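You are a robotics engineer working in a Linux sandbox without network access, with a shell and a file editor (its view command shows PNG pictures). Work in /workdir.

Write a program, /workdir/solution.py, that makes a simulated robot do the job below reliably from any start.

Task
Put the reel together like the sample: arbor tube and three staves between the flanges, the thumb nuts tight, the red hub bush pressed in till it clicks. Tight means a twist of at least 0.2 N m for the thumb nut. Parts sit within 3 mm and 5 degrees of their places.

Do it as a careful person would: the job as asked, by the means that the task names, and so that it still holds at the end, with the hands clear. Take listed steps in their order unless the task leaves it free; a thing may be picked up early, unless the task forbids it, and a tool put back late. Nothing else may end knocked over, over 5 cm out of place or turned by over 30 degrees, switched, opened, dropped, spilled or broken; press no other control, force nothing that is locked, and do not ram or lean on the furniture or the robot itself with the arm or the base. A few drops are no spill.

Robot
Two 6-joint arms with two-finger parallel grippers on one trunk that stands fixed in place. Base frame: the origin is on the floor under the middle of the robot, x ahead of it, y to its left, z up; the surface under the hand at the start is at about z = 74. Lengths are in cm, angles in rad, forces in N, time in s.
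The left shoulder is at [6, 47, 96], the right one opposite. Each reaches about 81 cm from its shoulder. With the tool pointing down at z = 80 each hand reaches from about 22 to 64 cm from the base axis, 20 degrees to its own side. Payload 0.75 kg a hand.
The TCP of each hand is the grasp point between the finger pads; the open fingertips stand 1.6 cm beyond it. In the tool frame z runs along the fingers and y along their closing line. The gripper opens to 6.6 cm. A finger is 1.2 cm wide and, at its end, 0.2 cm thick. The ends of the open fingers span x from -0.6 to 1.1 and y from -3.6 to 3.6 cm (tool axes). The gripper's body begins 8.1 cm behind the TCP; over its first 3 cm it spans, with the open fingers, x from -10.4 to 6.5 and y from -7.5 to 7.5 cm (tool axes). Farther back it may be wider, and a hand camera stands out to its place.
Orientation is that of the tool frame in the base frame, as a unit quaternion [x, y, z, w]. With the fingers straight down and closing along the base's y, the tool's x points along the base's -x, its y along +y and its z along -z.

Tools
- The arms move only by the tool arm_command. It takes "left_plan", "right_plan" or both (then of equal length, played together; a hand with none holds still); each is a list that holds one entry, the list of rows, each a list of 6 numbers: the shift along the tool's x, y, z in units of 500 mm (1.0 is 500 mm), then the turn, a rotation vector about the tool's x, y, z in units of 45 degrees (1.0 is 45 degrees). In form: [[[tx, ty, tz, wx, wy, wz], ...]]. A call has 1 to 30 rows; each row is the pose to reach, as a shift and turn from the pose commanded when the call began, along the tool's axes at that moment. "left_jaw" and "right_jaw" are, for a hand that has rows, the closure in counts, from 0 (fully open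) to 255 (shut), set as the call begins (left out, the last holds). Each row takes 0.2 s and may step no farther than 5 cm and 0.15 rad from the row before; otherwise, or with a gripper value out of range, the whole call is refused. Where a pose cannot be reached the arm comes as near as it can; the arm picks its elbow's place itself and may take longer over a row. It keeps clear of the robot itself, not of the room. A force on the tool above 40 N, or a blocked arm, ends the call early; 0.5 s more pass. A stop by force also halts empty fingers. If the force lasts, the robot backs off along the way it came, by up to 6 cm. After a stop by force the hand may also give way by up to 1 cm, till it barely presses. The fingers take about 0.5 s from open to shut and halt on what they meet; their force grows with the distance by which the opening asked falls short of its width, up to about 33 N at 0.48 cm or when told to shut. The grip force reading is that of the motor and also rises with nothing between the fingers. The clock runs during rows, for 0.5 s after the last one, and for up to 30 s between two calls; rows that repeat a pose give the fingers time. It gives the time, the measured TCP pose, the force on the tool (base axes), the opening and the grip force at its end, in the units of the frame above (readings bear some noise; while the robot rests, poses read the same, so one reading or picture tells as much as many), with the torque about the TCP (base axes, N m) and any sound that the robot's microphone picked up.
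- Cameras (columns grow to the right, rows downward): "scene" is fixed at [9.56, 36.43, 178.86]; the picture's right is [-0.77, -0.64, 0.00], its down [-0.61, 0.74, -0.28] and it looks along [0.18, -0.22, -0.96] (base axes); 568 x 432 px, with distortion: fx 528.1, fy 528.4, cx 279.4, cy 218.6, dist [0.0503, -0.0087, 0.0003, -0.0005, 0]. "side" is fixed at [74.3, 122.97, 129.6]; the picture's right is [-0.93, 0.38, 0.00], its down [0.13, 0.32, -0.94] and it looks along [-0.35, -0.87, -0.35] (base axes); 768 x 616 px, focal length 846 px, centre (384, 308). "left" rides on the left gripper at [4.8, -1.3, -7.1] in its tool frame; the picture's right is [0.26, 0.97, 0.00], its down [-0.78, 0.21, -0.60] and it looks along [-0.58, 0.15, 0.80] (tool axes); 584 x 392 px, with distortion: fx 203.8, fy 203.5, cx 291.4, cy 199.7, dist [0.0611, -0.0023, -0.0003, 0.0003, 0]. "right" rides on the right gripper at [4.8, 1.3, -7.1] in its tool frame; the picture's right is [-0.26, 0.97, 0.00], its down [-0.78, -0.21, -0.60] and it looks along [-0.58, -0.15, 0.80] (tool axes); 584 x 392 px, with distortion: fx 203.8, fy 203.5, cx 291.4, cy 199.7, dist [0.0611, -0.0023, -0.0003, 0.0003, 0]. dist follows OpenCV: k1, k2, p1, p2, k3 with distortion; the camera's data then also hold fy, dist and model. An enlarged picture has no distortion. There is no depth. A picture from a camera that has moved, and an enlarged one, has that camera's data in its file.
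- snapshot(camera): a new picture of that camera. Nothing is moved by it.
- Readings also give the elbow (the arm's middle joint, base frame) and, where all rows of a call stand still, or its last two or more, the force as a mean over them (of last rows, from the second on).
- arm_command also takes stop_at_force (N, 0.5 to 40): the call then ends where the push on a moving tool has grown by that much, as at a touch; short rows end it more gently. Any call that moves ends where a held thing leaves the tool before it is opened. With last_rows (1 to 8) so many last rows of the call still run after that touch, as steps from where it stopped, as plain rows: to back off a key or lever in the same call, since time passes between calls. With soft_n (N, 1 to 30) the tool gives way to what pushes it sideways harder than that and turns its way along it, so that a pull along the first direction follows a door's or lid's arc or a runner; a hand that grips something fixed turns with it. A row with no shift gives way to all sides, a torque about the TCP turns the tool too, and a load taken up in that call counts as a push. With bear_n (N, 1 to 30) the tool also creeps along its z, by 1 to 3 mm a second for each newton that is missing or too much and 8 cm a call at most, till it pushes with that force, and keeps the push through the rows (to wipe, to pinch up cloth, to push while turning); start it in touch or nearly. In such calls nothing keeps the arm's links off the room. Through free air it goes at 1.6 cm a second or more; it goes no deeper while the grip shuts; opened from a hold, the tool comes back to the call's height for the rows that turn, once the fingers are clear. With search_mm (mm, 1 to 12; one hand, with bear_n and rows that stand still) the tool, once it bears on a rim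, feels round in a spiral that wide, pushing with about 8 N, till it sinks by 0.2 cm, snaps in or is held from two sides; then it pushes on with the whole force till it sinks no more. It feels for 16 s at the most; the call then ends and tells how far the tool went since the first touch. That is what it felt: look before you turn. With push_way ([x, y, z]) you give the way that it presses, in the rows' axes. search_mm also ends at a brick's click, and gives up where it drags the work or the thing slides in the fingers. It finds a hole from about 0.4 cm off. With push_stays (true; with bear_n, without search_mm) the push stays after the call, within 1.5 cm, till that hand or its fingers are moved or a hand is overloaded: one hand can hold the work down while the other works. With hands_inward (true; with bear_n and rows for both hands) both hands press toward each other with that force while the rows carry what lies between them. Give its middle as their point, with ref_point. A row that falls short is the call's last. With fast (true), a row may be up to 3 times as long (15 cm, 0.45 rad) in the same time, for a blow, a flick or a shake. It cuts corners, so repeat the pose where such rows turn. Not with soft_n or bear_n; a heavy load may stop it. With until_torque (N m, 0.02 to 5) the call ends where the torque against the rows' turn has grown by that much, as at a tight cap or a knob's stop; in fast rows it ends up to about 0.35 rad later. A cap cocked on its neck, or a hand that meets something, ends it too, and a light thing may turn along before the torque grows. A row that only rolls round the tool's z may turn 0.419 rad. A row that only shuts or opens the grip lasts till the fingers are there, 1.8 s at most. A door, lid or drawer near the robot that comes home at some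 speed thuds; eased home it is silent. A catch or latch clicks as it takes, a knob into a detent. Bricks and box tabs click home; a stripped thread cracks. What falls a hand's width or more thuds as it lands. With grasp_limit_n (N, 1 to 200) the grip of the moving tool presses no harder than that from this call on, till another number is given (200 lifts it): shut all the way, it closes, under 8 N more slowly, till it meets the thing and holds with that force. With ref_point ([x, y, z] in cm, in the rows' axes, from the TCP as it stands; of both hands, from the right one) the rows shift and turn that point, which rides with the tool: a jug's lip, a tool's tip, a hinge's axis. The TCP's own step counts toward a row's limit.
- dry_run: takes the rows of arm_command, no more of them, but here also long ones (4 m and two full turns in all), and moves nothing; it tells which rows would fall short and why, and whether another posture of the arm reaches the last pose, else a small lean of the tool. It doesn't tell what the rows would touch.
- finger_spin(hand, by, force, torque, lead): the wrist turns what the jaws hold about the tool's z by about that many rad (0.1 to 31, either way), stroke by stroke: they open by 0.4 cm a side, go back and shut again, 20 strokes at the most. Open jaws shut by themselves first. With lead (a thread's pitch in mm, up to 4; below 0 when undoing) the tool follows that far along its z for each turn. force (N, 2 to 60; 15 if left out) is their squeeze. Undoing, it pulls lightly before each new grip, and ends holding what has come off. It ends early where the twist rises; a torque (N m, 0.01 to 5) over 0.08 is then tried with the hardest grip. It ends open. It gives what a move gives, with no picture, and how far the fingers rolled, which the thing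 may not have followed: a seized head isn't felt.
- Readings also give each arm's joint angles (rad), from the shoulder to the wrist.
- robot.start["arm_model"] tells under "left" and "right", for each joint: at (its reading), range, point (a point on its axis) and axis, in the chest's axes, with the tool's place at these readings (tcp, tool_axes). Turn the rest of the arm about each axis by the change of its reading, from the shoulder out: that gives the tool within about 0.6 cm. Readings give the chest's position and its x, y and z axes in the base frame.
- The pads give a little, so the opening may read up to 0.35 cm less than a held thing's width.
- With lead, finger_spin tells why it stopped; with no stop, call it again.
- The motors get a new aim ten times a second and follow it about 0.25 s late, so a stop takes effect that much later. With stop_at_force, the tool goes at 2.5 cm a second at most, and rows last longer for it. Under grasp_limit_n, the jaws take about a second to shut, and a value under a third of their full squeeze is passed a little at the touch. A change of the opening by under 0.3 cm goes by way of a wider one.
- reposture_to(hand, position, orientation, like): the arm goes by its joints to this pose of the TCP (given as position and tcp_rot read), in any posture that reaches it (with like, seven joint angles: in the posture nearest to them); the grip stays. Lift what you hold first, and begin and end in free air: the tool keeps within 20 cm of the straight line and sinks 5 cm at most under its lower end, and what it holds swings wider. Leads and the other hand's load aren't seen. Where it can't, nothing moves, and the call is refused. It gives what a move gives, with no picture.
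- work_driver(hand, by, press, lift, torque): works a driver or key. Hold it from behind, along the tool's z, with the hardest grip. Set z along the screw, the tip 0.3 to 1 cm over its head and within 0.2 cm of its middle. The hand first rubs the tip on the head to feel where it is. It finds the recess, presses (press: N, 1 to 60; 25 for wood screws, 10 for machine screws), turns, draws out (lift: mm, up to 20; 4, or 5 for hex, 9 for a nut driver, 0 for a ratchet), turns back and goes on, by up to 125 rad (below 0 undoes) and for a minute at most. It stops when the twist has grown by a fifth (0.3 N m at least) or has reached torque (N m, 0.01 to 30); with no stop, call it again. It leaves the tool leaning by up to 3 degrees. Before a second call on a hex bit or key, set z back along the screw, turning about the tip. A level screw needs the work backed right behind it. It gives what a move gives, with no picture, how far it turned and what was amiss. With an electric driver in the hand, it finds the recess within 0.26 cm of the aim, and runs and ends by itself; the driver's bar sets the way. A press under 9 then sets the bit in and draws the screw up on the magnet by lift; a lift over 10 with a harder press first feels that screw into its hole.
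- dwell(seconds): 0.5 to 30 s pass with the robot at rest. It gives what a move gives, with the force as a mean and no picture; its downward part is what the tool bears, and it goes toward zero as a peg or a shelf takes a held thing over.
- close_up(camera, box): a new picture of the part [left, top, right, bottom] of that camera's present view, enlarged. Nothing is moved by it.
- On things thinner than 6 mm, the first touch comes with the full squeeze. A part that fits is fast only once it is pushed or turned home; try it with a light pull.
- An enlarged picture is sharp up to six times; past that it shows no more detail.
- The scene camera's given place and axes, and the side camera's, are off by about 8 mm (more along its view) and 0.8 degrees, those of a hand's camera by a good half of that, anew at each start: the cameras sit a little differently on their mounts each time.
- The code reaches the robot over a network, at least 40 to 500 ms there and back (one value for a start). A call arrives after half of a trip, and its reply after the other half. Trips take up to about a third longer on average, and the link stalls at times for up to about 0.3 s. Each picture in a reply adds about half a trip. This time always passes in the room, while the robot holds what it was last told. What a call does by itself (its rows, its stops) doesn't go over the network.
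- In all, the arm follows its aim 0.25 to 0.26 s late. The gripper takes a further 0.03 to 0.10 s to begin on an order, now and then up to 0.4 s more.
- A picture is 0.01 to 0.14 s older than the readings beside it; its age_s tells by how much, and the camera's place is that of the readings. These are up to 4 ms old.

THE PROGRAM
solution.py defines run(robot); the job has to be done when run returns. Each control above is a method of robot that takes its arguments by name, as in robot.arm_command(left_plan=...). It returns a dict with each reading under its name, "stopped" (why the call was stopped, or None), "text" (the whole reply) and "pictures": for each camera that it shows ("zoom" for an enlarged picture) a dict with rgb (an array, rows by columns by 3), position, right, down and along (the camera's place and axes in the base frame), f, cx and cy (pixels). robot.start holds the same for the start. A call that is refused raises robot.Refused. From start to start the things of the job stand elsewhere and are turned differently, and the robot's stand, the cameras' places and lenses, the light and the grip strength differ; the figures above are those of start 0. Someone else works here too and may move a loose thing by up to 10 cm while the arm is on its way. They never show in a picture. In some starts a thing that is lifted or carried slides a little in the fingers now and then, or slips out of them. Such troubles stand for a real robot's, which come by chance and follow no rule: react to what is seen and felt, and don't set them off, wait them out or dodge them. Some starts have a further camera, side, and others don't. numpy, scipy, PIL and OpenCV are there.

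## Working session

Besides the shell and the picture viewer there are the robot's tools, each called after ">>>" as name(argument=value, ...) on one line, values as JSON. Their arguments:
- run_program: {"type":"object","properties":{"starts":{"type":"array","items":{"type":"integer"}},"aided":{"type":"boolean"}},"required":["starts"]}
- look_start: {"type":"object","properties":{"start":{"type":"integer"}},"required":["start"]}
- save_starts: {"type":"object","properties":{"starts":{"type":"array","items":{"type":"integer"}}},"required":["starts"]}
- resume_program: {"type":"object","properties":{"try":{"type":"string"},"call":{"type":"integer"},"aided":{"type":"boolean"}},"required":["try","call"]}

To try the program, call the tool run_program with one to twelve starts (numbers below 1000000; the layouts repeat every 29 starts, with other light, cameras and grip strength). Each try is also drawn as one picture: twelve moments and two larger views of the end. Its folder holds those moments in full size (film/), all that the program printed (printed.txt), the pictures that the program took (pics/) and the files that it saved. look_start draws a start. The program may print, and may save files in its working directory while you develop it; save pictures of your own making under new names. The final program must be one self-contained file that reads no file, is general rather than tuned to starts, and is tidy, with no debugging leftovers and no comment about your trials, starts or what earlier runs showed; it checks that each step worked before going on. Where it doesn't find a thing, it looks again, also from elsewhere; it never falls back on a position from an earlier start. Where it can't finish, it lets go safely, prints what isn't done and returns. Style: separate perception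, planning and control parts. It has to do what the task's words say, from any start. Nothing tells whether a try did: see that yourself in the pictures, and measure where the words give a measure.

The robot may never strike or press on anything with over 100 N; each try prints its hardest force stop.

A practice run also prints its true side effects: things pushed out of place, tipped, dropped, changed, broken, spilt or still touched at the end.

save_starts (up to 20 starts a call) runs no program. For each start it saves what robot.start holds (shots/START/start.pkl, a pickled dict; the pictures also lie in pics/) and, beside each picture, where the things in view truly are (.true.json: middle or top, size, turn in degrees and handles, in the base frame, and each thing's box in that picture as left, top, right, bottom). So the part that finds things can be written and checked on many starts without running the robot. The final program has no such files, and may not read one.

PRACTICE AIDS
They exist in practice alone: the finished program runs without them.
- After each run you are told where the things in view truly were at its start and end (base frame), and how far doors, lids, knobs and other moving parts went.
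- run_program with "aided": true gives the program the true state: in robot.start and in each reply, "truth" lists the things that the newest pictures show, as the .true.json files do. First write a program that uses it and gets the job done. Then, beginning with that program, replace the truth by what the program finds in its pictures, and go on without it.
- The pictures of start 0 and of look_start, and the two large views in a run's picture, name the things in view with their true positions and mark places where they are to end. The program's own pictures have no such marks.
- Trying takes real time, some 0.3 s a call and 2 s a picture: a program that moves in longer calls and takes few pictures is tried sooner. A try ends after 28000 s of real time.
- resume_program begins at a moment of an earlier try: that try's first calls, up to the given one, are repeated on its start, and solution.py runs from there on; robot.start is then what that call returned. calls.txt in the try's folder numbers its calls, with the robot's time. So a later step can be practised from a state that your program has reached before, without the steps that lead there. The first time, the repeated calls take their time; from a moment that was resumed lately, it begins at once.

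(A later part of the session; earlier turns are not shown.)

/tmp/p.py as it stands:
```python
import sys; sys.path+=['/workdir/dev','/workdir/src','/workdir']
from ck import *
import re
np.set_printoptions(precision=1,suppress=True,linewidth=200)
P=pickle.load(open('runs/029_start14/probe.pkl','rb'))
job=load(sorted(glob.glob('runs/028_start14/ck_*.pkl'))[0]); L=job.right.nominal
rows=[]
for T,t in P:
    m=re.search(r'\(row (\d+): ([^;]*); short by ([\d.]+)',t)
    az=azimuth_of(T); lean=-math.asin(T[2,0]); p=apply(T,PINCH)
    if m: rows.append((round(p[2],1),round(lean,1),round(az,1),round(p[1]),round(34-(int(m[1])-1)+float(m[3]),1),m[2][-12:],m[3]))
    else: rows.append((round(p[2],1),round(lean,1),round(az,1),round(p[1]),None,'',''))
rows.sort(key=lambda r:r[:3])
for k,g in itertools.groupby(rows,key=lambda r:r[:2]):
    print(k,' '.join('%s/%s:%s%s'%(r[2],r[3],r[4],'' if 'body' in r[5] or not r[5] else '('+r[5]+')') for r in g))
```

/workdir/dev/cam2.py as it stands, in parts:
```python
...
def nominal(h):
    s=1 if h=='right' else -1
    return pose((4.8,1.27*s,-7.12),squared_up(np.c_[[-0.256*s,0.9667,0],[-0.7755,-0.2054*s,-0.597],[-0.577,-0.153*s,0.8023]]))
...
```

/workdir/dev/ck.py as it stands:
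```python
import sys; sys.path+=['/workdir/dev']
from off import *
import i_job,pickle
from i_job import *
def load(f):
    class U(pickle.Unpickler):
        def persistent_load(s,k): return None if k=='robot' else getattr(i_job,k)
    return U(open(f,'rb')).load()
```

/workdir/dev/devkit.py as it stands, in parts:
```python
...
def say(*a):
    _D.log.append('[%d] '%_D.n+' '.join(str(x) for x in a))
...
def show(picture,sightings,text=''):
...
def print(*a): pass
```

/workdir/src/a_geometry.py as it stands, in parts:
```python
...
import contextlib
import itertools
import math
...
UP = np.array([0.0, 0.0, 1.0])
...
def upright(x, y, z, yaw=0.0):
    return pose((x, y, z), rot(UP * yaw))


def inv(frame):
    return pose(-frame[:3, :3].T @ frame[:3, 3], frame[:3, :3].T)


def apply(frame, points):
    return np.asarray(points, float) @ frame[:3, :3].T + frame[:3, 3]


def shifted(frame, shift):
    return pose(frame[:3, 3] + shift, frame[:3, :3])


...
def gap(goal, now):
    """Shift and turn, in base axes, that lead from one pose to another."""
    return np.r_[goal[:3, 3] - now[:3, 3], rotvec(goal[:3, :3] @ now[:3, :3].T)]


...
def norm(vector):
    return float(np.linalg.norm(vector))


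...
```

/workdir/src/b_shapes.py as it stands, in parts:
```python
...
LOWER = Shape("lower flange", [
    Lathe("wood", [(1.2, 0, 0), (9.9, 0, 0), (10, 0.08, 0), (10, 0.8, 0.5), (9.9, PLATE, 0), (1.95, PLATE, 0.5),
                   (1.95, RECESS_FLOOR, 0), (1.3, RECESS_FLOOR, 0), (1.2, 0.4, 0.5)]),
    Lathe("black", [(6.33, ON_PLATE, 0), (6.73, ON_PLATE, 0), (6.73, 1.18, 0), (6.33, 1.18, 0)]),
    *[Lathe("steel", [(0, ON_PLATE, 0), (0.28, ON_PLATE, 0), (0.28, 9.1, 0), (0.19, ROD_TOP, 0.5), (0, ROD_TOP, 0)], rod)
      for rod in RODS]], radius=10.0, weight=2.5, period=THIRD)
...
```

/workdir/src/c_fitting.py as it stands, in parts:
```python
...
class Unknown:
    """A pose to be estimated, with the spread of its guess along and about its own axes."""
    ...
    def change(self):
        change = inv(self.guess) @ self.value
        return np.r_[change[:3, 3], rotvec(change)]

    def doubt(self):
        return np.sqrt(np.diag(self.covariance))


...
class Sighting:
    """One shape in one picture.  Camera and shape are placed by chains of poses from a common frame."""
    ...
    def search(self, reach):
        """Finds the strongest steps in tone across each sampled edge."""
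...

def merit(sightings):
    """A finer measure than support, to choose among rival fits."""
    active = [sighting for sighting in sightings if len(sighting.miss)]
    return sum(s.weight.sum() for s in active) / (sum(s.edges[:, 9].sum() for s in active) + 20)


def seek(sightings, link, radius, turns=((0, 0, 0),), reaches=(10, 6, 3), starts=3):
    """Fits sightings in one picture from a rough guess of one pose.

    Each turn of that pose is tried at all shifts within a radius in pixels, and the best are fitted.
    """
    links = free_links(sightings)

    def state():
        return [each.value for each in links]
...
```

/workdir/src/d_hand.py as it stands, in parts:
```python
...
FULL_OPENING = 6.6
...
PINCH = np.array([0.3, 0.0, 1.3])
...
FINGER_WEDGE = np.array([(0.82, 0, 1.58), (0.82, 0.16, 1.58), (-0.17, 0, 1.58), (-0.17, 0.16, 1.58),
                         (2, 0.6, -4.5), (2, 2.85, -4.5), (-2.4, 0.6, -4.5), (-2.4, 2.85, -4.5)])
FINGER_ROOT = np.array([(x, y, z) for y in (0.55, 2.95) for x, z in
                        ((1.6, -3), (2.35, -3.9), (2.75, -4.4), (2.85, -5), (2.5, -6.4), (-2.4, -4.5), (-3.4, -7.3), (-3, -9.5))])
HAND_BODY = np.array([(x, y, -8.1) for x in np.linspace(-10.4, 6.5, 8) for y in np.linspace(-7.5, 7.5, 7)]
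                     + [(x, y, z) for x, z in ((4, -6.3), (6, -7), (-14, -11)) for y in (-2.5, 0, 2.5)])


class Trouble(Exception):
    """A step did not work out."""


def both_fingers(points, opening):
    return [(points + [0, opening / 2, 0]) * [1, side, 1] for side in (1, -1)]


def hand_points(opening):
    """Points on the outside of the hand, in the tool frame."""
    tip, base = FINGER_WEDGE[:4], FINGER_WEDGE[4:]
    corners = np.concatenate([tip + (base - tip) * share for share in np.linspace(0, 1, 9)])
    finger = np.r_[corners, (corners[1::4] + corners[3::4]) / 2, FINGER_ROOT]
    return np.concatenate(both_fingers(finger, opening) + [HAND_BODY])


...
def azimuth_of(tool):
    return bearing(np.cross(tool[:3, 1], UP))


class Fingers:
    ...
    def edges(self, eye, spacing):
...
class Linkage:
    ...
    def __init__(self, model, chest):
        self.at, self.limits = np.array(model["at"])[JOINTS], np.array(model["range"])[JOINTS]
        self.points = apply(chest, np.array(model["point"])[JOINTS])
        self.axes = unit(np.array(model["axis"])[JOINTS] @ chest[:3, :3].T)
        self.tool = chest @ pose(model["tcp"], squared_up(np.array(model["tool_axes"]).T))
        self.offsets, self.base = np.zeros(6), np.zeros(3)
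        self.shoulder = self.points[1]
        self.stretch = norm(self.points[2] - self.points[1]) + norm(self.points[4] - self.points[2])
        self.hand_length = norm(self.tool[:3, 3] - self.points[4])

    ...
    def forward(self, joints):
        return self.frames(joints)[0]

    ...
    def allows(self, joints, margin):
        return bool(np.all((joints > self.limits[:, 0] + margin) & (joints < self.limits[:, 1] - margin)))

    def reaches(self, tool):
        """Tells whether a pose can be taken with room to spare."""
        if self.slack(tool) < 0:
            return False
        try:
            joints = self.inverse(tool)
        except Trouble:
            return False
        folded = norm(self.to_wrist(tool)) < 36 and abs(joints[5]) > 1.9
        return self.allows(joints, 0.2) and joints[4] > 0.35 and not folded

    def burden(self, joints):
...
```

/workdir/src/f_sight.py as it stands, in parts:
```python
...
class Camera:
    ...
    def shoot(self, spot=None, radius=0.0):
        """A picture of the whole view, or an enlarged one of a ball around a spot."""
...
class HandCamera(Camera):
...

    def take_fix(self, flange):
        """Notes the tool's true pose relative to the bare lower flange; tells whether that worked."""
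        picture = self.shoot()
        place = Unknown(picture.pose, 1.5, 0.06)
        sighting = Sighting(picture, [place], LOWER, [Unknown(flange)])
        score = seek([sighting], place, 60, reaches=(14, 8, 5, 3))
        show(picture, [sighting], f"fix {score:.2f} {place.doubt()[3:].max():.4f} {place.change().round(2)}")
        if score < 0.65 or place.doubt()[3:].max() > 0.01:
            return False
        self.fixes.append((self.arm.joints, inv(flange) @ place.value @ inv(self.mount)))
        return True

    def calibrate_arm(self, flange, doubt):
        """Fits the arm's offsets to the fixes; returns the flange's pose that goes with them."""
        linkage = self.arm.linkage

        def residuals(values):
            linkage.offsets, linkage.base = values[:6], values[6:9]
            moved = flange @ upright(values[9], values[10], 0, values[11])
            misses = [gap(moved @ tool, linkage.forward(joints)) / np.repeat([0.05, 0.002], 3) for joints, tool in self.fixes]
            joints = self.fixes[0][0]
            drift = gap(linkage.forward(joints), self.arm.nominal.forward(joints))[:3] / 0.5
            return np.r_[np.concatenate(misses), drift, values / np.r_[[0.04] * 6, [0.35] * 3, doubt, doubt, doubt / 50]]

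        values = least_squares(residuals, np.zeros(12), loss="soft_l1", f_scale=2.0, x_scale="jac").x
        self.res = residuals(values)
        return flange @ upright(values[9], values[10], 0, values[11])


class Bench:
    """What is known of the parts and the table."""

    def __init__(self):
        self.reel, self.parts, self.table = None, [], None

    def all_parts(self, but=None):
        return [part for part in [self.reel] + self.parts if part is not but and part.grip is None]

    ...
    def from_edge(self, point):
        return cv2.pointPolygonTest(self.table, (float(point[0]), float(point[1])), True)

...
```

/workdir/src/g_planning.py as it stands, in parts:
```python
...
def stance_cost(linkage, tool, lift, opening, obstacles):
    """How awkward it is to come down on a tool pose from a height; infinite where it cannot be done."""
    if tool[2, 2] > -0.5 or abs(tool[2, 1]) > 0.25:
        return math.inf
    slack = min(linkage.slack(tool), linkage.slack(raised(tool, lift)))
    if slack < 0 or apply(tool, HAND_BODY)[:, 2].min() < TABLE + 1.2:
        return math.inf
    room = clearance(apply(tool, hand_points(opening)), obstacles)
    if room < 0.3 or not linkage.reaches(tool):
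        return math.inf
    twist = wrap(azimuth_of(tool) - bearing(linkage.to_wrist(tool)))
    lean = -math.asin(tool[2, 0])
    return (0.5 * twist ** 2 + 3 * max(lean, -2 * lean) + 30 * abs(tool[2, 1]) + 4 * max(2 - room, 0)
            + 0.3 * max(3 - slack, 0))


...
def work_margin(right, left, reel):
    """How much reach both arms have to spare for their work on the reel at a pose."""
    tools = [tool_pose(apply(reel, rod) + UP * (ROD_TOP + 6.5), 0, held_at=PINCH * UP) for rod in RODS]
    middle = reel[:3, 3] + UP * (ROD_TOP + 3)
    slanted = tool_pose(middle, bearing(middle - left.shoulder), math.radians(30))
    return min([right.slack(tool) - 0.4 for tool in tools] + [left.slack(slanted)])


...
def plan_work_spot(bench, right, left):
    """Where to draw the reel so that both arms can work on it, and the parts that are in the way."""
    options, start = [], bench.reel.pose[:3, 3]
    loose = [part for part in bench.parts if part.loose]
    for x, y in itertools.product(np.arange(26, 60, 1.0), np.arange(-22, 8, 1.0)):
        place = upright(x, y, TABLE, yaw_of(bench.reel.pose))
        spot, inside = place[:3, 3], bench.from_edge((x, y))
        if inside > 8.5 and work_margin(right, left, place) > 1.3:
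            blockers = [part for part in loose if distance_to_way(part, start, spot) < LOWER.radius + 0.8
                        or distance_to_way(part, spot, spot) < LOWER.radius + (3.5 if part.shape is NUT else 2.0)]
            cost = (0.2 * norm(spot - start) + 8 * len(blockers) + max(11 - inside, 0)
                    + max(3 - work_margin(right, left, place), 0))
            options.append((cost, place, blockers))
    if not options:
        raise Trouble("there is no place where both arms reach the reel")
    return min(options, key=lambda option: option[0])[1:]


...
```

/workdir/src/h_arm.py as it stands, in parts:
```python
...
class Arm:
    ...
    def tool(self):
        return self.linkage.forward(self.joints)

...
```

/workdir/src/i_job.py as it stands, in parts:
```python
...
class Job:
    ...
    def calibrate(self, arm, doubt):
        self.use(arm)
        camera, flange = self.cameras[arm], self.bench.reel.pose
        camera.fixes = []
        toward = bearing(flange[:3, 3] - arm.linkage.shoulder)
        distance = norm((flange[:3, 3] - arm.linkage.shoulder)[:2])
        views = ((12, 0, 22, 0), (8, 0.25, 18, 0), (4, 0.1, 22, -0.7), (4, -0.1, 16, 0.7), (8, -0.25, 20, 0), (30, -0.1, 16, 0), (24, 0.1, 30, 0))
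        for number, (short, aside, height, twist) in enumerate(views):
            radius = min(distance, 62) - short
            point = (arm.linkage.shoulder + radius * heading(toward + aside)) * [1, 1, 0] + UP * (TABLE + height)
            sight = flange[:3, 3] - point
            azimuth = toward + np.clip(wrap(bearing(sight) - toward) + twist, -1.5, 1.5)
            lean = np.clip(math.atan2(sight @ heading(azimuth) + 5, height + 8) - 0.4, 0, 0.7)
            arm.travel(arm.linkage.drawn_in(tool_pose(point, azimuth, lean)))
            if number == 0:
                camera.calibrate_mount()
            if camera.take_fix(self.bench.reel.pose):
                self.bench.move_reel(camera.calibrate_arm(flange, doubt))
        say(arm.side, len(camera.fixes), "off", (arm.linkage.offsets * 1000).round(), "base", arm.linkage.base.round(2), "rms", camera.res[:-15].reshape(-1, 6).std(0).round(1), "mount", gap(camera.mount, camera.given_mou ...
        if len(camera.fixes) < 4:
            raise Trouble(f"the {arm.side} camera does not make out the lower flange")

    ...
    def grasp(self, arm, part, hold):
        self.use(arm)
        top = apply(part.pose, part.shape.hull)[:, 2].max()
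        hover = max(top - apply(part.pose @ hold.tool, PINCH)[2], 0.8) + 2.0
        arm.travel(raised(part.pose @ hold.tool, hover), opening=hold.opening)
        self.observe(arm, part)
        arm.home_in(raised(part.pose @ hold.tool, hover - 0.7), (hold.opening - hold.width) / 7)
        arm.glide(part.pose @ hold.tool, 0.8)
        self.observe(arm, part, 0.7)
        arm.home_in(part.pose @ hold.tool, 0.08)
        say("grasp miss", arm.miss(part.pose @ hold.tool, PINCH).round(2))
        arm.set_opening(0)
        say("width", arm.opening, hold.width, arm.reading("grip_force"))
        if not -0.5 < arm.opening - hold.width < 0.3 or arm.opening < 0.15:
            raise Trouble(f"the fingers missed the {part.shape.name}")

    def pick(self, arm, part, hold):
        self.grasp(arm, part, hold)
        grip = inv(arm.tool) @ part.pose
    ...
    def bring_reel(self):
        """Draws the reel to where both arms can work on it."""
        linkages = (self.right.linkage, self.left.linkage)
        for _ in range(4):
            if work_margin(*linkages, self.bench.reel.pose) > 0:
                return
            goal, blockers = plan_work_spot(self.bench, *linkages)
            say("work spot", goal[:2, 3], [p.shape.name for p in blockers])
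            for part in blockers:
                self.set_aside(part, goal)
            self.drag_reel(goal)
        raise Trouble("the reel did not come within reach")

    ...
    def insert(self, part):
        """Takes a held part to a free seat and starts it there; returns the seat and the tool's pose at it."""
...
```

View /workdir/start0/pics/000_side.png

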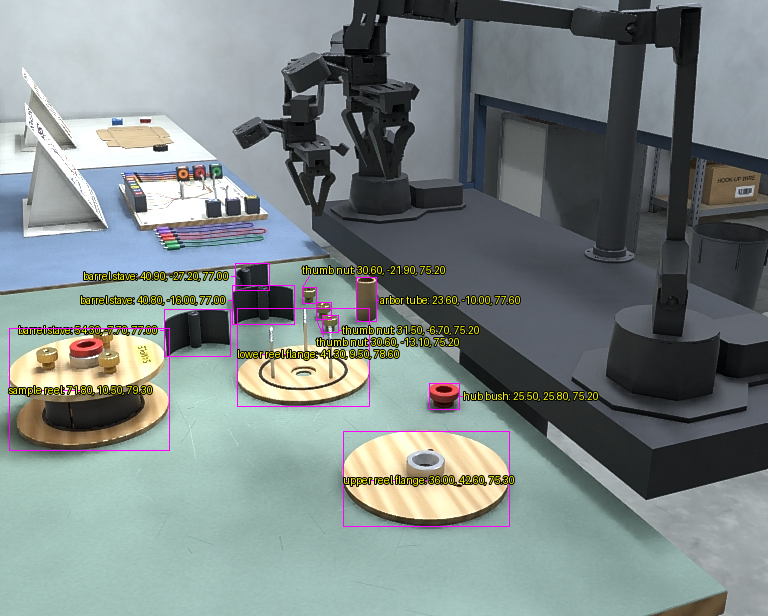

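```bash
cd /workdir; cat >> /tmp/p.py <<'E'
print()
D=[]
for T,t in P:
    m=re.search(r'\(row (\d+): ([^;]*); short by ([\d.]+)',t)
    if m: D.append(shifted(T,[-(int(m[1])-1)+float(m[3]),0,0]))
def dist(pts,X,Z):
    d=np.c_[pts[:,0]-X,pts[:,2]-Z]
    return np.linalg.norm(np.maximum(d,0),axis=1)+np.minimum(d.max(1),0)
for name,H in (('hand',hand_points(6.6)),('hand+',np.r_[hand_points(6.6),[(x,y,z) for x in(-3,3) for y in (-3,3) for z in(-12,-15,-18,-21)]])):
  for X,Z in ((15,83.3),(14,83.3),(16,83.3),(15,82)):
    d=np.array([dist(apply(T,H),X,Z).min() for T in D]); print(name,X,Z,np.percentile(d,[0,10,50,90,100]))
H=hand_points(6.6)
for T in D:
    d=dist(apply(T,H),15,83.3)
    print('%.1f %.1f %.1f: %.1f'%(apply(T,PINCH)[2],-math.asin(T[2,0]),azimuth_of(T),d.min()),H[d.argmin()],end=' | ') if d.min()>1.0 or d.min()<-0.5 else 0
E
python /tmp/p.py | tail -n +13; grep -n "bush" runs/028_start11/log.txt | head -5 | cut -c1-600; sed -n '/^\[49[0-9]\]/p' runs/028_start11/log.txt | cut -c1-260
```

```text
hand 15 83.3 [-0.7  0.4  2.4  2.8  3. ]
hand 14 83.3 [-0.4  0.9  3.1  3.7  4. ]
hand 16 83.3 [-0.7 -0.   1.5  1.8  2. ]
hand 15 82 [0.3 1.3 2.9 3.2 3.3]
hand+ 15 83.3 [-0.7  0.4  2.4  2.8  3. ]
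hand+ 14 83.3 [-0.4  0.9  3.1  3.7  4. ]
hand+ 16 83.3 [-0.7 -0.   1.5  1.8  2. ]
hand+ 15 82 [0.3 1.3 2.9 3.2 3.3]
83.0 -0.0 -1.3: 2.7 [ 1.1 -4.1  0.1] | 75.5 0.6 2.6: 2.9 [-2.4  6.2 -4.5] | 83.0 -0.0 1.8: 2.5 [-0.7  4.1  0.1] | 79.0 -0.0 -1.4: 2.1 [ 1.6 -6.2 -3. ] | 75.5 0.3 1.4: 1.8 [ 6.5  7.5 -8.1] | 79.0 0.3 1.4: 2.2 [ 2.8  6.2 -4.4] | 83.0 -0.0 -0.9: 2.6 [ 1.1 -4.1  0.1] | 83.0 0.6 2.7: 2.9 [-0.2  3.5  1.6] | 83.0 0.3 -0.1: 2.6 [ 1.3 -4.5 -0.7] | 83.0 -0.0 0.3: 2.7 [1.1 4.1 0.1] | 79.0 -0.0 1.3: 2.1 [ 1.6  6.2 -3. ] | 79.0 0.6 2.0: 2.7 [-1.8  5.5 -3. ] | 83.0 -0.0 0.5: 2.6 [1.1 4.1 0.1] | 83.0 -0.0 -1.3: 2.5 [ 1.1 -4.1  0.1] | 83.0 0.3 2.7: 2.9 [-0.4  3.8  0.8] | 75.5 -0.0 1.9: 1.6 [-10.4   7.5  -8.1] | 79.0 0.3 2.0: 2.6 [-2.1  5.8 -3.7] | 79.0 0.3 1.7: 2.4 [ 1.6  6.2 -3. ] | 75.5 -0.0 1.8: 1.6 [-10.4   7.5  -8.1] | 83.0 0.6 2.5: 3.0 [-0.2  3.5  1.6] | 75.5 -0.0 -0.5: 1.5 [ 6.  -2.5 -7. ] | 83.0 -0.0 2.7: 2.6 [-0.7  4.1  0.1] | 75.5 0.3 2.7: 2.6 [-2.4  6.2 -4.5] | 75.5 -0.0 2.8: 1.6 [-10.4  -7.5  -8.1] | 75.5 -0.0 -0.9: 1.6 [ 6.5 -7.5 -8.1] | 75.5 0.3 -0.2: 1.1 [ 6.5 -7.5 -8.1] | 83.0 -0.0 1.0: 2.6 [1.1 4.1 0.1] | 75.5 0.6 -1.3: 1.9 [ 6.5 -7.5 -8.1] | 75.5 -0.0 -1.1: 1.6 [ 6.5 -7.5 -8.1] | 83.0 -0.0 1.7: 2.6 [-0.7  4.1  0.1] | 79.0 -0.0 0.4: 2.2 [ 2.8  6.2 -4.4] | 79.0 0.6 2.0: 2.8 [-1.8  5.5 -3. ] | 75.5 0.3 0.0: 2.6 [ 6.5  7.5 -8.1] | 83.0 -0.0 -0.7: 2.6 [ 1.1 -4.1  0.1] | 83.0 0.6 1.9: 2.7 [-0.4  3.8  0.8] | 75.5 0.3 -0.7: -0.7 [ 6.5 -7.5 -8.1] | 83.0 -0.0 0.9: 2.5 [1.1 4.1 0.1] | 79.0 -0.0 2.9: 2.6 [-2.1  5.8 -3.7] | 79.0 -0.0 2.0: 2.5 [-2.4  6.2 -4.5] | 83.0 0.3 -0.1: 2.6 [ 1.3 -4.5 -0.7] | 79.0 0.3 -0.6: 1.9 [ 2.9 -6.2 -5. ] | 83.0 -0.0 1.8: 2.5 [-0.7  4.1  0.1] | 83.0 -0.0 -1.2: 2.5 [ 1.1 -4.1  0.1] | 79.0 -0.0 0.3: 2.1 [ 2.8  6.2 -4.4] | 75.5 -0.0 2.6: 1.6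 [-10.4   0.   -8.1] | 75.5 -0.0 2.4: 1.6 [-10.4   2.5  -8.1] | 79.0 -0.0 1.7: 2.5 [-2.4  6.2 -4.5] | 83.0 0.3 2.1: 2.6 [-0.7  4.1  0.1] | 75.5 0.3 -0.6: -0.7 [ 6.5 -7.5 -8.1] | 79.0 0.6 2.1: 2.8 [-1.8  5.5 -3. ] | 75.5 0.6 -1.1: 1.1 [ 6.5 -7.5 -8.1] | 79.0 0.6 2.1: 2.8 [-1.8  5.5 -3. ] | 83.0 0.6 -0.5: 1.9 [ 1.4 -4.8 -1.5] | 83.0 -0.0 0.9: 2.6 [1.1 4.1 0.1] | 79.0 0.6 2.9: 2.9 [-0.2  3.5  1.6] | 75.5 -0.0 2.9: 1.6 [-10.4  -7.5  -8.1] | 79.0 0.3 1.9: 2.6 [-2.1  5.8 -3.7] | 75.5 -0.0 2.4: 1.6 [-10.4   2.5  -8.1] | 79.0 -0.0 0.4: 2.0 [ 2.8  6.2 -4.4] | 79.0 0.3 -0.9: 2.0 [ 2.8 -6.2 -4.4] | 79.0 0.3 2.2: 2.6 [-2.1  5.8 -3.7] | 83.0 0.3 -1.3: 2.5 [ 1.3 -4.5 -0.7] | 83.0 0.3 2.2: 2.8 [-0.7  4.1  0.1] | 79.0 0.6 3.0: 3.0 [-0.2  3.5  1.6] | 79.0 0.3 -0.2: 1.9 [ 2.9 -6.2 -5. ] | 83.0 0.6 -1.1: 2.2 [ 1.4 -4.8 -1.5] | 75.5 -0.0 -0.7: 1.6 [ 6.5 -7.5 -8.1] | 79.0 -0.0 0.8: 2.1 [ 2.4  6.2 -3.9] | 83.0 -0.0 2.5: 2.5 [-0.7  4.1  0.1] | 75.5 0.3 -0.5: -0.7 [ 6.5 -7.5 -8.1] | 79.0 -0.0 1.7: 2.6 [-2.4  6.2 -4.5] | 83.0 -0.0 1.1: 2.5 [1.1 4.1 0.1] | 83.0 0.6 2.7: 3.0 [-0.2  3.5  1.6] | 79.0 0.3 1.6: 2.3 [ 1.6  6.2 -3. ] | 75.5 -0.0 1.7: 1.6 [-10.4   7.5  -8.1] | 79.0 -0.0 -0.4: 2.1 [ 2.8 -6.2 -4.4] | 79.0 0.3 0.6: 2.0 [ 2.9  6.2 -5. ] | 75.5 -0.0 -1.4: 1.7 [ 6.5 -7.5 -8.1] | 79.0 -0.0 2.9: 2.7 [-2.4  6.2 -4.5] | 83.0 0.3 1.4: 2.5 [ 1.3  4.5 -0.7] | 79.0 -0.0 0.1: 2.3 [ 2.8  6.2 -4.4] | 75.5 0.6 0.3: 1.2 [ 6.5  7.5 -8.1] | 83.0 0.6 1.6: 2.4 [ 1.4  4.8 -1.5] | 83.0 0.6 1.6: 2.5 [ 1.4  4.8 -1.5] | 83.0 0.6 -0.7: 2.0 [ 1.4 -4.8 -1.5] | 79.0 0.6 2.0: 2.7 [-1.8  5.5 -3. ] | 79.0 0.3 0.1: 1.9 [ 2.9  6.2 -5. ] | 75.5 -0.0 1.3: 1.6 [ 6.5  7.5 -8.1] | 79.0 0.3 1.8: 2.7 [-2.1  5.8 -3.7] | 83.0 -0.0 -0.2: 2.8 [ 1.1 -4.1  0.1] | 83.0 0.3 1.6: 2.6 [ 1.3  4.5 -0.7] | 83.0 -0.0 -0.8: 2.6 [ 1.1 -4.1  0.1]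 | 10:[53] find hub bush [25. 11. 75.] 0.9 0.0
18:[60] STOCK [('ange', 38.4, -5.0, 74.4, 0.0), ('ange', 37.0, 26.1, 74.4, 0.0), ('bush', 23.9, 10.7, 75.2, 0.0), ('tube', 27.6, -22.2, 77.6, 0.0), ('tave', 41.0, -20.9, 77.0, 0.0), ('tave', 54.7, -17.9, 77.0, 0.0), ('tave', 48.9, -33.4, 77.0, 0.0), (' nut', 33.7, -31.2, 75.2, 0.0), (' nut', 27.7, -34.9, 75.2, 0.0), (' nut', 24.1, -27.5, 75.2, 0.0)]
272:[505] find hub bush [25. 11. 75.] 0.89 0.0
273:[505] STOCK [('ange', 38.8, -6.5, 74.0, 0.0), ('bush', 23.9, 10.7, 75.2, 0.0)]
275:[507] v117 refresh hub bush 0.88 [-0.03  0.05  0.11 -0.   -0.   -0.  ]
[493] v115 reel 0.87 [ 0.06  -0.055  0.025  0.003 -0.001 -0.001] sd [0.042 0.044 0.026 0.003 0.004 0.008] [0.0, 0.97, 0.0, 0.0, 0.0, 0.0, 0.88, 0.0, 0.9]
[494] CHECKPOINT 1 False
[496] STOP arm_command stopped in row 17 (left hand): the arm was blocked (arm near the robot's body); the commanded pose is now the measured one
[496] EXTRA arm_command {'stops so far': 1}
[496] TROUBLE the left arm stopped in row 17 (left hand): the arm was blocked (arm near the robot's body); the commanded pose is now the measured one
[497] EXTRA dwell {'stops so far': 1}
[497] CHECKPOINT 1 True
[498] EXTRA arm_command {'stops so far': 1}
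[499] EXTRA arm_command {'stops so far': 1}
```

```bash
cd /workdir; cat > /tmp/p2.py <<'E'
exec(open('/tmp/p.py').read().split("rows=[]")[0])
D=[];F=[]
for T,t in P:
    m=re.search(r'\(row (\d+): ([^;]*); short by ([\d.]+)',t)
    if m: D.append(shifted(T,[-(int(m[1])-1)+float(m[3]),0,0]))
    else: F.append(shifted(T,[-22,0,0]))
def dist(pts,X,Z):
    d=np.c_[pts[:,0]-X,pts[:,2]-Z]
    return np.linalg.norm(np.maximum(d,0),axis=1)+np.minimum(d.max(1),0)
FING=hand_points(6.6)[:-len(HAND_BODY)]
def model(v,T):
    X,Z,m,cx,cy,cz,cr=v
    return min(dist(apply(T,FING),X,Z).min()-m, dist(apply(T,[(cx,cy,cz),(cx,-cy,cz)]),X,Z).min()-cr)
best=None
for s in range(20):
    rng=np.random.default_rng(s)
    r=least_squares(lambda v:np.r_[[model(v,T) for T in D],[min(model(v,T),0) for T in F]],np.array([15,82,3,6,2,-9,3])+rng.normal(0,1,7),loss='soft_l1',f_scale=0.3)
    if best is None or r.cost<best.cost: best=r
np.set_printoptions(precision=2)
print(best.x,np.percentile(best.fun[:len(D)],[0,5,50,95,100]))
for v in ([16,82,2,6,2,-7,2],[16,82,2,8,2,-8,2],[16,81.5,2,8,2,-8,2],[16,81.5,2,6,2.5,-7,2]):
    print(v,np.percentile([model(v,T) for T in D],[0,5,50,95,100]),min(model(v,T) for T in F))
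E
python /tmp/p2.py
```

```text
[18.05 83.69 -0.24 10.17  8.07 -6.19 -3.97] [-0.8  -0.37  0.03  0.23  1.45]
[16, 82, 2, 6, 2, -7, 2] [-1.09 -0.51  0.13  0.58  1.26] 2.4752919416598758
[16, 82, 2, 8, 2, -8, 2] [-2.18 -1.52  0.11  0.38  1.26] 2.4752919416598758
[16, 81.5, 2, 8, 2, -8, 2] [-2.18 -1.19  0.3   0.64  1.26] 2.9752919416598758
[16, 81.5, 2, 6, 2.5, -7, 2] [-1.29 -0.48  0.3   0.72  1.26] 2.9752919416598758
```

```bash
cd /workdir; for s in stave "upper flange" "arbor tube" "hub bush"; do grep -h "seat $s" runs/02[78]*/log.txt | sed 's/^.*seat //; s/  */ /g' | cut -c1-130; done; ls runs/028_start9 | grep -v '^v\|ck_'; grep -n -B14 -A2 "seat stave.*0.06[0-9]*\]" runs/028_start9/log.txt | sed 's/  */ /g'| cut -c1-170
```

```text
stave 0.91 [-0.043 0.03 -0.017 -0.01 -0.001 -0.009] sd [0.051 0.068 0.093 0.01 0.01 0.011]
stave 0.90 [-0.071 0.022 0.016 0.008 -0.003 0.001] sd [0.041 0.07 0.097 0.009 0.008 0.01 ]
stave 0.87 [-0.015 -0.078 0.037 0.001 0.008 0.006] sd [0.043 0.063 0.087 0.008 0.008 0.01 ]
stave 0.87 [-0.098 -0.029 0.001 0.006 -0.006 0.001] sd [0.036 0.057 0.087 0.008 0.007 0.008]
stave 0.90 [-0.027 0.019 -0.061 0.004 0.006 -0.019] sd [0.035 0.089 0.09 0.009 0.009 0.009]
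stave 0.82 [ 0.005 -0.046 0.099 -0.022 0.004 0.03 ] sd [0.061 0.078 0.105 0.011 0.012 0.01 ]
stave 0.88 [-0.008 0.004 0.078 0. -0.001 -0.003] sd [0.03 0.05 0.094 0.008 0.006 0.009]
stave 0.80 [-0.108 -0.092 0.1 0.002 -0.006 0.005] sd [0.032 0.054 0.096 0.009 0.008 0.01 ]
stave 0.86 [-0.006 -0.016 0.136 -0.016 0.001 0.034] sd [0.034 0.059 0.104 0.011 0.009 0.01 ]
stave 0.93 [ 0.01 0.059 -0.091 -0.003 -0. -0.008] sd [0.031 0.062 0.094 0.009 0.009 0.01 ]
stave 0.86 [-0.036 -0.041 -0.044 0.002 0.005 -0.023] sd [0.022 0.047 0.077 0.009 0.012 0.011]
stave 0.81 [-0.139 -0.152 0.355 -0.002 -0.032 0.016] sd [0.027 0.052 0.08 0.008 0.008 0.01 ]
stave 0.94 [ 0.047 0.001 -0.106 -0.002 -0.002 0.016] sd [0.021 0.04 0.067 0.007 0.009 0.007]
stave 0.93 [-0.066 -0.105 -0.102 0.001 -0.003 0.002] sd [0.022 0.041 0.069 0.008 0.011 0.009]
stave 0.89 [-0.014 -0.035 -0.062 0.004 -0.002 -0.021] sd [0.03 0.088 0.101 0.009 0.009 0.008]
stave 0.85 [-0.119 -0.049 -0.01 0.004 -0.005 0.001] sd [0.029 0.052 0.085 0.008 0.007 0.01 ]
stave 0.84 [-0.005 -0.008 0.007 0.017 -0.027 -0.017] sd [0.023 0.045 0.084 0.01 0.011 0.009]
stave 0.82 [ 0.012 0.058 -0.035 0.005 0.003 0.019] sd [0.03 0.054 0.093 0.011 0.009 0.009]
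stave 0.94 [-0.039 0.028 -0.053 -0.005 0.002 -0.006] sd [0.027 0.055 0.074 0.008 0.009 0.009]
stave 0.88 [-0.108 -0.125 0.229 -0.005 -0.023 0.018] sd [0.027 0.053 0.075 0.008 0.009 0.01 ]
stave 0.84 [0.03 0.144 0.032 0.001 0. 0.042] sd [0.033 0.073 0.113 0.01 0.01 0.01 ]
stave 0.86 [-0.022 -0.051 0.035 0.006 -0.004 -0.003] sd [0.03 0.052 0.085 0.008 0.006 0.01 ]
stave 0.79 [-0.11 -0.012 0.034 0.012 0.004 0.014] sd [0.032 0.052 0.109 0.011 0.008 0.01 ]
stave 0.80 [-0.023 -0.012 0.025 -0.007 0.007 0.03 ] sd [0.033 0.069 0.097 0.012 0.01 0.012]
stave 0.95 [-0.073 -0.051 -0.026 -0.006 -0. -0.017] sd [0.031 0.054 0.09 0.008 0.008 0.009]
stave 0.91 [ 0.048 -0.074 -0.103 0.001 -0.001 0. ] sd [0.021 0.044 0.073 0.008 0.01 0.009]
stave 0.92 [-0.097 -0.052 -0.01 0.012 0.004 0.014] sd [0.034 0.058 0.107 0.011 0.009 0.01 ]
stave 0.92 [-0.042 0.09 -0.19 0.009 -0.006 0.006] sd [0.037 0.075 0.137 0.02 0.014 0.012]
stave 0.86 [-0.077 -0.054 -0.101 0.015 0.011 0.01 ] sd [0.036 0.063 0.11 0.012 0.011 0.01 ]
stave 0.87 [-0.063 0.017 0.115 -0.022 -0.006 0.035] sd [0.033 0.059 0.088 0.009 0.01 0.011]
stave 0.82 [ 0.012 -0.073 0.185 -0.005 -0.018 0.012] sd [0.026 0.051 0.078 0.008 0.007 0.01 ]
stave 0.90 [ 0.012 -0.031 -0.082 -0.001 -0.004 0.001] sd [0.022 0.047 0.073 0.008 0.011 0.009]
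stave 0.89 [ 0.018 -0.088 -0.027 0.006 -0. -0.015] sd [0.029 0.079 0.116 0.009 0.01 0.01 ]
stave 0.92 [-0.03 0.072 -0.068 -0.002 0. -0.002] sd [0.031 0.054 0.088 0.009 0.008 0.009]
stave 0.81 [-0.094 -0.055 -0.033 0.004 0.011 -0.002] sd [0.035 0.064 0.113 0.015 0.013 0.011]
stave 0.84 [ 0.005 0.11 0.011 -0.008 0.009 0.065] sd [0.038 0.079 0.134 0.018 0.012 0.013]
upper flange 0.93 [ 0.05 -0.095 0.031 -0.001 0.001 -0.003] sd [0.035 0.029 0.055 0.009 0.007 0.007]
upper flange 0.95 [ 0.101 -0.059 -0.021 -0. -0. -0.002] sd [0.038 0.045 0.064 0.009 0.008 0.009]
upper flange 0.96 [ 0.064 -0.039 0.059 -0.002 0.005 -0.004] sd [0.021 0.035 0.048 0.008 0.008 0.008]
upper flange 0.94 [-0.153 0.008 -0.052 0. -0.003 -0.002] sd [0.038 0.031 0.079 0.008 0.009 0.01 ]
upper flange 0.95 [ 0.007 0.06 0.082 -0.001 -0.004 0.003] sd [0.03 0.022 0.052 0.009 0.007 0.006]
upper flange 0.92 [-0.067 -0.069 0.073 -0.002 0.005 -0.003] sd [0.025 0.045 0.06 0.008 0.007 0.009]
upper flange 0.93 [ 0.057 -0.077 0.091 -0.001 0. -0. ] sd [0.023 0.023 0.051 0.008 0.006 0.006]
upper flange 0.94 [ 0.047 0.01 -0.024 0.001 0.002 -0.001] sd [0.031 0.028 0.058 0.009 0.007 0.007]
upper flange 0.96 [-0.016 -0.022 0.109 -0.001 -0. -0.005] sd [0.04 0.03 0.142 0.009 0.008 0.009]
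upper flange 0.97 [ 0.12 -0.05 -0.014 0.001 0.002 -0.006] sd [0.03 0.035 0.052 0.008 0.007 0.009]
upper flange 0.94 [ 0.101 -0.112 0.013 0.005 0.002 -0.001] sd [0.03 0.032 0.068 0.009 0.008 0.008]
upper flange 0.95 [-0.124 -0.048 0.171 -0.012 -0.005 -0.004] sd [0.04 0.026 0.053 0.007 0.007 0.008]
arbor tube 0.95 [-0.347 -0.087 0.055 -0.008 0.054 -0. ] sd [0.068 0.052 0.073 0.008 0.009 0. ]
arbor tube 0.94 [-0.256 -0.057 0.036 -0.019 0.039 -0. ] sd [0.055 0.054 0.069 0.008 0.007 0. ]
arbor tube 0.94 [-0.008 -0.003 0.024 -0.003 0.016 0. ] sd [0.032 0.022 0.073 0.007 0.005 0. ]
arbor tube 0.84 [ 0.028 -0.002 0.053 -0.018 0.023 0. ] sd [0.042 0.036 0.096 0.011 0.014 0. ]
arbor tube 0.96 [-0.043 0.032 0.025 -0.024 0.029 -0. ] sd [0.035 0.028 0.077 0.01 0.009 0. ]
arbor tube 0.87 [-0.022 0.009 -0.065 -0.016 0.026 -0. ] sd [0.028 0.023 0.064 0.007 0.009 0. ]
arbor tube 0.87 [-0.051 0.055 -0.032 -0.005 0.01 0. ] sd [0.032 0.027 0.072 0.008 0.009 0. ]
arbor tube 0.88 [ 0.067 -0.017 0.019 -0.022 0.03 -0. ] sd [0.037 0.039 0.066 0.007 0.008 0. ]
arbor tube 0.90 [-0.032 -0.086 0.025 0.002 0.033 0. ] sd [0.037 0.027 0.08 0.01 0.01 0. ]
arbor tube 0.90 [ 0.124 -0.127 -0.268 -0.007 0.002 0. ] sd [0.04 0.028 0.089 0.012 0.018 0. ]
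arbor tube 0.95 [ 0.093 0.154 -0.268 0.014 -0. 0. ] sd [0.036 0.031 0.084 0.012 0.016 0. ]
arbor tube 0.96 [ 0.009 0.068 -0.062 -0.016 0.022 0. ] sd [0.038 0.029 0.078 0.009 0.01 0. ]
hub bush 0.95 [ 0.121 -0.083 -0.032 -0.003 0.002 0. ] sd [0.064 0.055 0.082 0.019 0.016 0. ]
hub bush 0.95 [ 0.048 -0.081 -0.021 0.001 -0.002 -0. ] sd [0.049 0.062 0.071 0.014 0.016 0. ]
hub bush 0.95 [ 0.09 0.06 0.029 -0. -0.004 0. ] sd [0.041 0.033 0.066 0.017 0.014 0. ]
hub bush 0.90 [ 0.165 -0.069 0.059 -0.012 0.003 0. ] sd [0.053 0.036 0.065 0.016 0.013 0. ]
hub bush 0.96 [ 0.111 -0.059 -0.03 -0.001 -0.004 0. ] sd [0.034 0.045 0.078 0.015 0.016 0. ]
hub bush 0.97 [ 0.079 -0.099 -0.002 -0.004 -0.002 0. ] sd [0.034 0.037 0.076 0.016 0.017 0. ]
hub bush 0.93 [ 0.094 -0.118 0.076 0.003 -0.001 0. ] sd [0.034 0.035 0.065 0.014 0.015 0. ]
hub bush 0.95 [ 0.097 -0.022 0.116 0.005 -0.004 0. ] sd [0.05 0.035 0.055 0.015 0.012 0. ]
calls.txt
film
film.png
log.txt
notes.pkl
pics
printed.txt
solution.py
94-[188] v43 refresh stave 0.80 [ 0.02 -0.04 0. -0. 0. -0. ]
95-[189] grasp miss [-0.03 0.03 -0.11]
96-[190] width 1.97 2.05 33.3
97-[194] v44 grip 0.77 [ 0.104 -0.056 0.069 -0.001 -0.043 0.04 ] sd [0.038 0.021 0.06 0.006 0.006 0.007]
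98-[194] v45 reel 0.80 [ 0.201 0.121 -0.092 -0.002 0.003 0.015] sd [0.016 0.028 0.041 0.004 0.003 0.007] [0.8, 0.92, 0.93, 0.76]
99-[197] v46 grip 0.73 [ 0.025 -0.006 0.017 -0.001 -0.005 0.007] sd [0.042 0.022 0.06 0.006 0.006 0.007]
100-[197] v47 reel 0.80 [-0.01 0.033 0.06 -0.001 0.004 -0. ] sd [0.016 0.027 0.038 0.004 0.003 0.007] [0.73, 0.93, 0.96, 0.82]
101-[200] over [-0.02 0.02 -0.27]
102-[201] down [-0.02 0.08 0.82] [-0.6, 0.4, -1.4]
103-[202] v48 grip 0.76 [ 0.054 -0.004 0.029 0.003 -0.005 0.012] sd [0.043 0.022 0.06 0.006 0.006 0.008]
104-[202] v49 reel 0.81 [ 0.038 0.015 -0.059 -0.001 0.002 0. ] sd [0.017 0.026 0.041 0.003 0.003 0.007] [0.72, 0.94, 0.97, 0.8]
105-[202] seen stave [-0.11 -0.03 -0.81] [ 0.001 0.01 -0.013]
106-[203] home [-0.21 0.12 0.04] [-2.3, -2.5, 0.9]
107-[207] v50 reel 0.89 [-0.093 0.148 -0.01 0.002 0.001 0.004] sd [0.014 0.021 0.029 0.003 0.002 0.005] [0.97, 0.96, 0.97, 0.83, 0.83]
108:[207] v51 seat stave 0.84 [ 0.005 0.11 0.011 -0.008 0.009 0.065] sd [0.038 0.079 0.134 0.018 0.012 0.013]
109-[208] CHECKPOINT 5 False
110-[211] v52 refresh upper flange 0.92 [ 0.28 0.04 0.09 0. 0. -0.02]
```

```bash
cd /workdir; cp -r src src_bak2; cat > /tmp/e.py <<'E'
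import sys; sys.path.insert(0,'/workdir'); from sub import *
# stand keep-out
sub('src/d_hand.py','''def hand_points(opening):
    """Points on the outside of the hand, in the tool frame."""
    tip, base = FINGER_WEDGE[:4], FINGER_WEDGE[4:]
    corners = np.concatenate([tip + (base - tip) * share for share in np.linspace(0, 1, 9)])
    finger = np.r_[corners, (corners[1::4] + corners[3::4]) / 2, FINGER_ROOT]
    return np.concatenate(both_fingers(finger, opening) + [HAND_BODY])
''','''@functools.cache
def finger_points(opening):
    tip, base = FINGER_WEDGE[:4], FINGER_WEDGE[4:]
    corners = np.concatenate([tip + (base - tip) * share for share in np.linspace(0, 1, 9)])
    return np.concatenate(both_fingers(np.r_[corners, (corners[1::4] + corners[3::4]) / 2, FINGER_ROOT], opening))


def hand_points(opening):
    """Points on the outside of the hand, in the tool frame."""
    return np.r_[finger_points(opening), HAND_BODY]


def from_stand(tool):
    """How much farther the fingers and the camera are from the robot's stand than the robot keeps them."""
    points = apply(tool, np.r_[finger_points(FULL_OPENING), CAMERA_BACK])
    return np.linalg.norm(np.maximum(points[:, ::2] - STAND_EDGE, 0), axis=1).min() - STAND_MARGIN
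''')
sub('src/d_hand.py','''for y in (-2.5, 0, 2.5)])
''','''for y in (-2.5, 0, 2.5)])
CAMERA_BACK = np.array([(6, -2.5, -8), (6, 2.5, -8)])
# The upper front edge of the robot's stand, in x and z.
STAND_EDGE = (16.0, 82.0)
STAND_MARGIN = 2.6
''')
sub('src/a_geometry.py','import itertools','import functools\nimport itertools')
sub('src/d_hand.py','''        return self.allows(joints, 0.2) and joints[4] > 0.35 and not folded
''','''        read = shifted(self.forward(joints - self.offsets), -self.base)
        return self.allows(joints, 0.2) and joints[4] > 0.35 and not folded and from_stand(read) > 0
''')
sub('src/d_hand.py','''        self.shoulder = self.points[1]
''','''        self.tried = []
        self.shoulder = self.points[1]
''')
sub('src/g_planning.py','''    return (0.5 * twist ** 2 + 3 * max(lean, -2 * lean) + 30 * abs(tool[2, 1]) + 4 * max(2 - room, 0)
            + 0.3 * max(3 - slack, 0))
''','''    repeats = sum(norm(gap(tool, tried) * np.repeat([1, 6], 3)) < 2 for tried in linkage.tried)
    return (0.5 * twist ** 2 + 3 * max(lean, -2 * lean) + 30 * abs(tool[2, 1]) + 4 * max(2 - room, 0)
            + 0.3 * max(3 - slack, 0) + 2 * max(1.5 - from_stand(tool), 0) + 1.5 * repeats)
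''')
sub('src/i_job.py','''        top = apply(part.pose, part.shape.hull)[:, 2].max()
''','''        arm.linkage.tried.append(part.pose @ hold.tool)
        top = apply(part.pose, part.shape.hull)[:, 2].max()
''')
sub('src/i_job.py','''            raise Trouble(f"the fingers missed the {part.shape.name}")

    def pick''','''            raise Trouble(f"the fingers missed the {part.shape.name}")
        arm.linkage.tried.clear()

    def pick''')
# work spot
sub('src/g_planning.py','''if inside > 8.5 and work_margin(right, left, place) > 1.3:''','''if inside > 6.5 and work_margin(right, left, place) > 0.4:''')
sub('src/g_planning.py','''            cost = (0.2 * norm(spot - start) + 8 * len(blockers) + max(11 - inside, 0)
                    + max(3 - work_margin(right, left, place), 0))
''','''            cost = (0.2 * norm(spot - start) + 8 * len(blockers) + np.interp(inside, (6.5, 8.5, 11), (12, 2.5, 0))
                    + np.interp(work_margin(right, left, place), (0.4, 1.3, 3), (12, 1.7, 0)))
''')
sub('src/i_job.py','''            if work_margin(*linkages, self.bench.reel.pose) > 0:
''','''            if work_margin(*linkages, self.bench.reel.pose) > 0 and self.bench.from_edge(self.bench.reel.centre) > 5.8:
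''')
# merit
cut('src/c_fitting.py','def merit','def seek','''def merit(sightings):
    """A measure to choose among rival fits: edges that are found count for it, and missing ones against it."""
    return sum((s.weight - 0.15 * s.edges[:, 9]).sum() for s in sightings if len(s.miss))


''')
# calibration
cut('src/f_sight.py','    def take_fix','class Bench','''    def take_fix(self, flange):
        """Notes the camera's true pose relative to the bare lower flange; tells whether that worked."""
        spot = flange[:3, 3] + 3 * UP
        picture = self.shoot(spot, 14 + 0.15 * norm(spot - self.place()[:3, 3]))
        place = Unknown(picture.pose, 1.5, 0.06)
        sighting = Sighting(picture, [place], LOWER, [Unknown(flange)])
        score = seek([sighting], place, 0.25 * picture.f, reaches=(20, 14, 8, 5, 3))
        show(picture, [sighting], f"fix {score:.2f} {place.doubt()[3:].max():.4f} {place.change().round(2)}")
        if score < 0.65:
            return False
        spread = 0.25 * place.covariance + np.diag(np.repeat([0.04, 0.0015], 3) ** 2)
        self.fixes.append((self.arm.joints, inv(flange) @ place.value, np.linalg.inv(np.linalg.cholesky(spread))))
        return True

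    def calibrate_arm(self, flange, doubt):
        """Fits the arm's offsets to the fixes; returns the flange's pose that goes with them."""
        linkage, first = self.arm.linkage, self.fixes[0][0]
        spreads = np.r_[[0.04] * 6, [0.35] * 3, doubt, doubt, doubt / 50]

        def adopt(values):
            linkage.offsets, linkage.base = values[:6], values[6:9]
            return flange @ upright(values[9], values[10], 0, values[11])

        def residuals(values):
            moved = adopt(values)
            misses = [weights @ gap(inv(moved @ seen) @ linkage.forward(joints) @ self.mount, np.eye(4))
                      for joints, seen, weights in self.fixes]
            drift = gap(linkage.forward(first), self.arm.nominal.forward(first))[:3] / 0.5
            return np.r_[np.concatenate(misses), drift, values / spreads]

        result = least_squares(residuals, np.zeros(12), loss="soft_l1", f_scale=2.0, x_scale="jac")
        say("  rms", result.fun[:-15].reshape(-1, 6).std(0).round(1))
        return adopt(result.x)


''')
sub('src/i_job.py',''' "rms", camera.res[:-15].reshape(-1, 6).std(0).round(1),''','')
E
python /tmp/e.py; grep -h " off \[" runs/028_start{7,8,9,10,14,19}/log.txt | sed 's/  */ /g' | sed 's/mount.*\] \[/[/' | head -14; ./L runs/028_start10 | grep -n -B12 -A6 -m1 TROUBLE
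```

```text
[26] left 7 off [ 15. 5. 8. -34. -11. 48.] base [-0.02 0.01 0.51] rms [0.9 0.6 1.3 1.8 2.2 1.1] [50.94 3.52 74.45]
[46] right 5 off [ 29. 14. -5. -67. -23. -8.] base [-0.27 -0.07 0.72] rms [2.1 1.1 2.8 3.5 1.5 1.7] [51.16 3.39 74.45]
[26] left 7 off [-14. 4. 4. 40. -28. 12.] base [-0.1 0.15 0.73] rms [1.7 1.6 1.6 2.5 0.7 2.5] [49.83 -2.53 74.45]
[46] right 7 off [ 2. 9. 1. -11. -46. 1.] base [-0.36 -0.09 0.5 ] rms [0.9 1. 1.4 1.6 1.8 1. ] [49.95 -2.61 74.45]
[26] left 5 off [ 23. 9. 1. -76. -33. 6.] base [-0.19 0.13 0.52] rms [1.8 1.1 1.3 1.7 1.8 1.5] [52.6 -6.23 74.45]
[46] right 7 off [-23. 6. -2. 79. -36. 21.] base [-0.12 -0.19 0.62] rms [1.7 0.9 1.4 1.5 1.7 1. ] [52.6 -6.28 74.45]
[26] left 5 off [ -4. 3. -3. 20. 33. -26.] base [ 0.13 -0.11 0.44] rms [1.6 0.6 1.6 2. 0.4 0.4] [52.85 -4.37 74.45]
[46] right 6 off [ 15. 10. -8. -28. -4. 3.] base [-0.22 -0.21 0.44] rms [0.8 0.5 1.1 2.2 2.6 0.5] [53.06 -4.26 74.45]
[26] left 7 off [ 14. 3. 10. -37. 12. -17.] base [ 0.14 -0.15 0.46] rms [1. 1.3 1.2 3.2 1.8 0.7] [51.14 16.81 74.45]
[45] right 3 off [ 27. 8. -11. -83. -18. 4.] base [-0.49 -0.09 0.18] rms [2.4 0.9 0.8 0.3 1.4 1. ] [51.6 16.72 74.45]
[68] left 7 off [ 14. 4. 9. -37. 12. -18.] base [ 0.13 -0.14 0.48] rms [1.1 1.1 1.3 2.7 2.1 1. ] [51.18 16.82 74.45]
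[87] right 3 off [ 25. 7. -9. -83. -19. 3.] base [-0.5 -0.03 0.14] rms [2.4 0.8 2.1 1. 0.7 1.2] [51.62 16.7 74.45]
[110] left 7 off [ 14. 3. 11. -37. 11. -17.] base [ 0.14 -0.15 0.54] rms [1.2 1.4 1.4 3.1 1.9 0.7] [51.16 16.83 74.45]
[129] right 3 off [ 24. 8. -10. -82. -18. -2.] base [-0.52 -0.04 0.21] rms [2. 0.7 0.7 0.3 0.7 0.7] [51.6 16.72 74.45]
475-[779] centre [-0.18 0.02 -1.2 ]
476-[781] v201 reel 0.74 [-0.018 -0.003 -0.01 -0.003 -0.001 0.002] [0.85, 0.84, 0.92, 0.0, 0.0, 0.0, 0.39, 0.0, 0.0]
477-[781] centre [-0.04 -0.01 -2.52]
478-[783] v202 reel 0.81 [-0.029 -0.02 -0.026 -0.003 0.001 0.161] [0.98, 0.98, 0.96, 0.0, 0.0, 0.0, 0.23, 0.0, 0.0]
479-[783] centre [ 0.2 0.8 -0.97]
480-[797] TWISTS [0.08, 0.04, 0.04, 0.08, 0.09, 0.09, 0.07, 0.04, 0.04] 2.34
481-[799] stroke 0.02 2.34 [1.3, 0.6, -0.6]
482-[801] v203 reel 0.64 [-0.152 -0.354 0.014 -0.002 0.003 0.155] [0.0, 0.89, 0.82, 0.0, 0.0, 0.0, 0.35, 0.0, 0.15]
483-[801] centre [0.06 0.36 0.57]
484-[805] stroke 0.02 2.33 [-0.1, 0.8, 0.2]
485-[807] v204 reel 0.63 [-0.004 0.003 0.022 -0.003 0.002 0.134] [0.0, 0.87, 0.45, 0.0, 0.0, 0.0, 0.24, 0.0, 0.14]
486-[807] centre [-0.17 0.89 0.01]
487:[810] TROUBLE the fingers missed the thumb nut
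488-[814] RESULT ['fasten the thumb nut', 'fasten the thumb nut', 'fasten the thumb nut', 'fit the hub bush']
```

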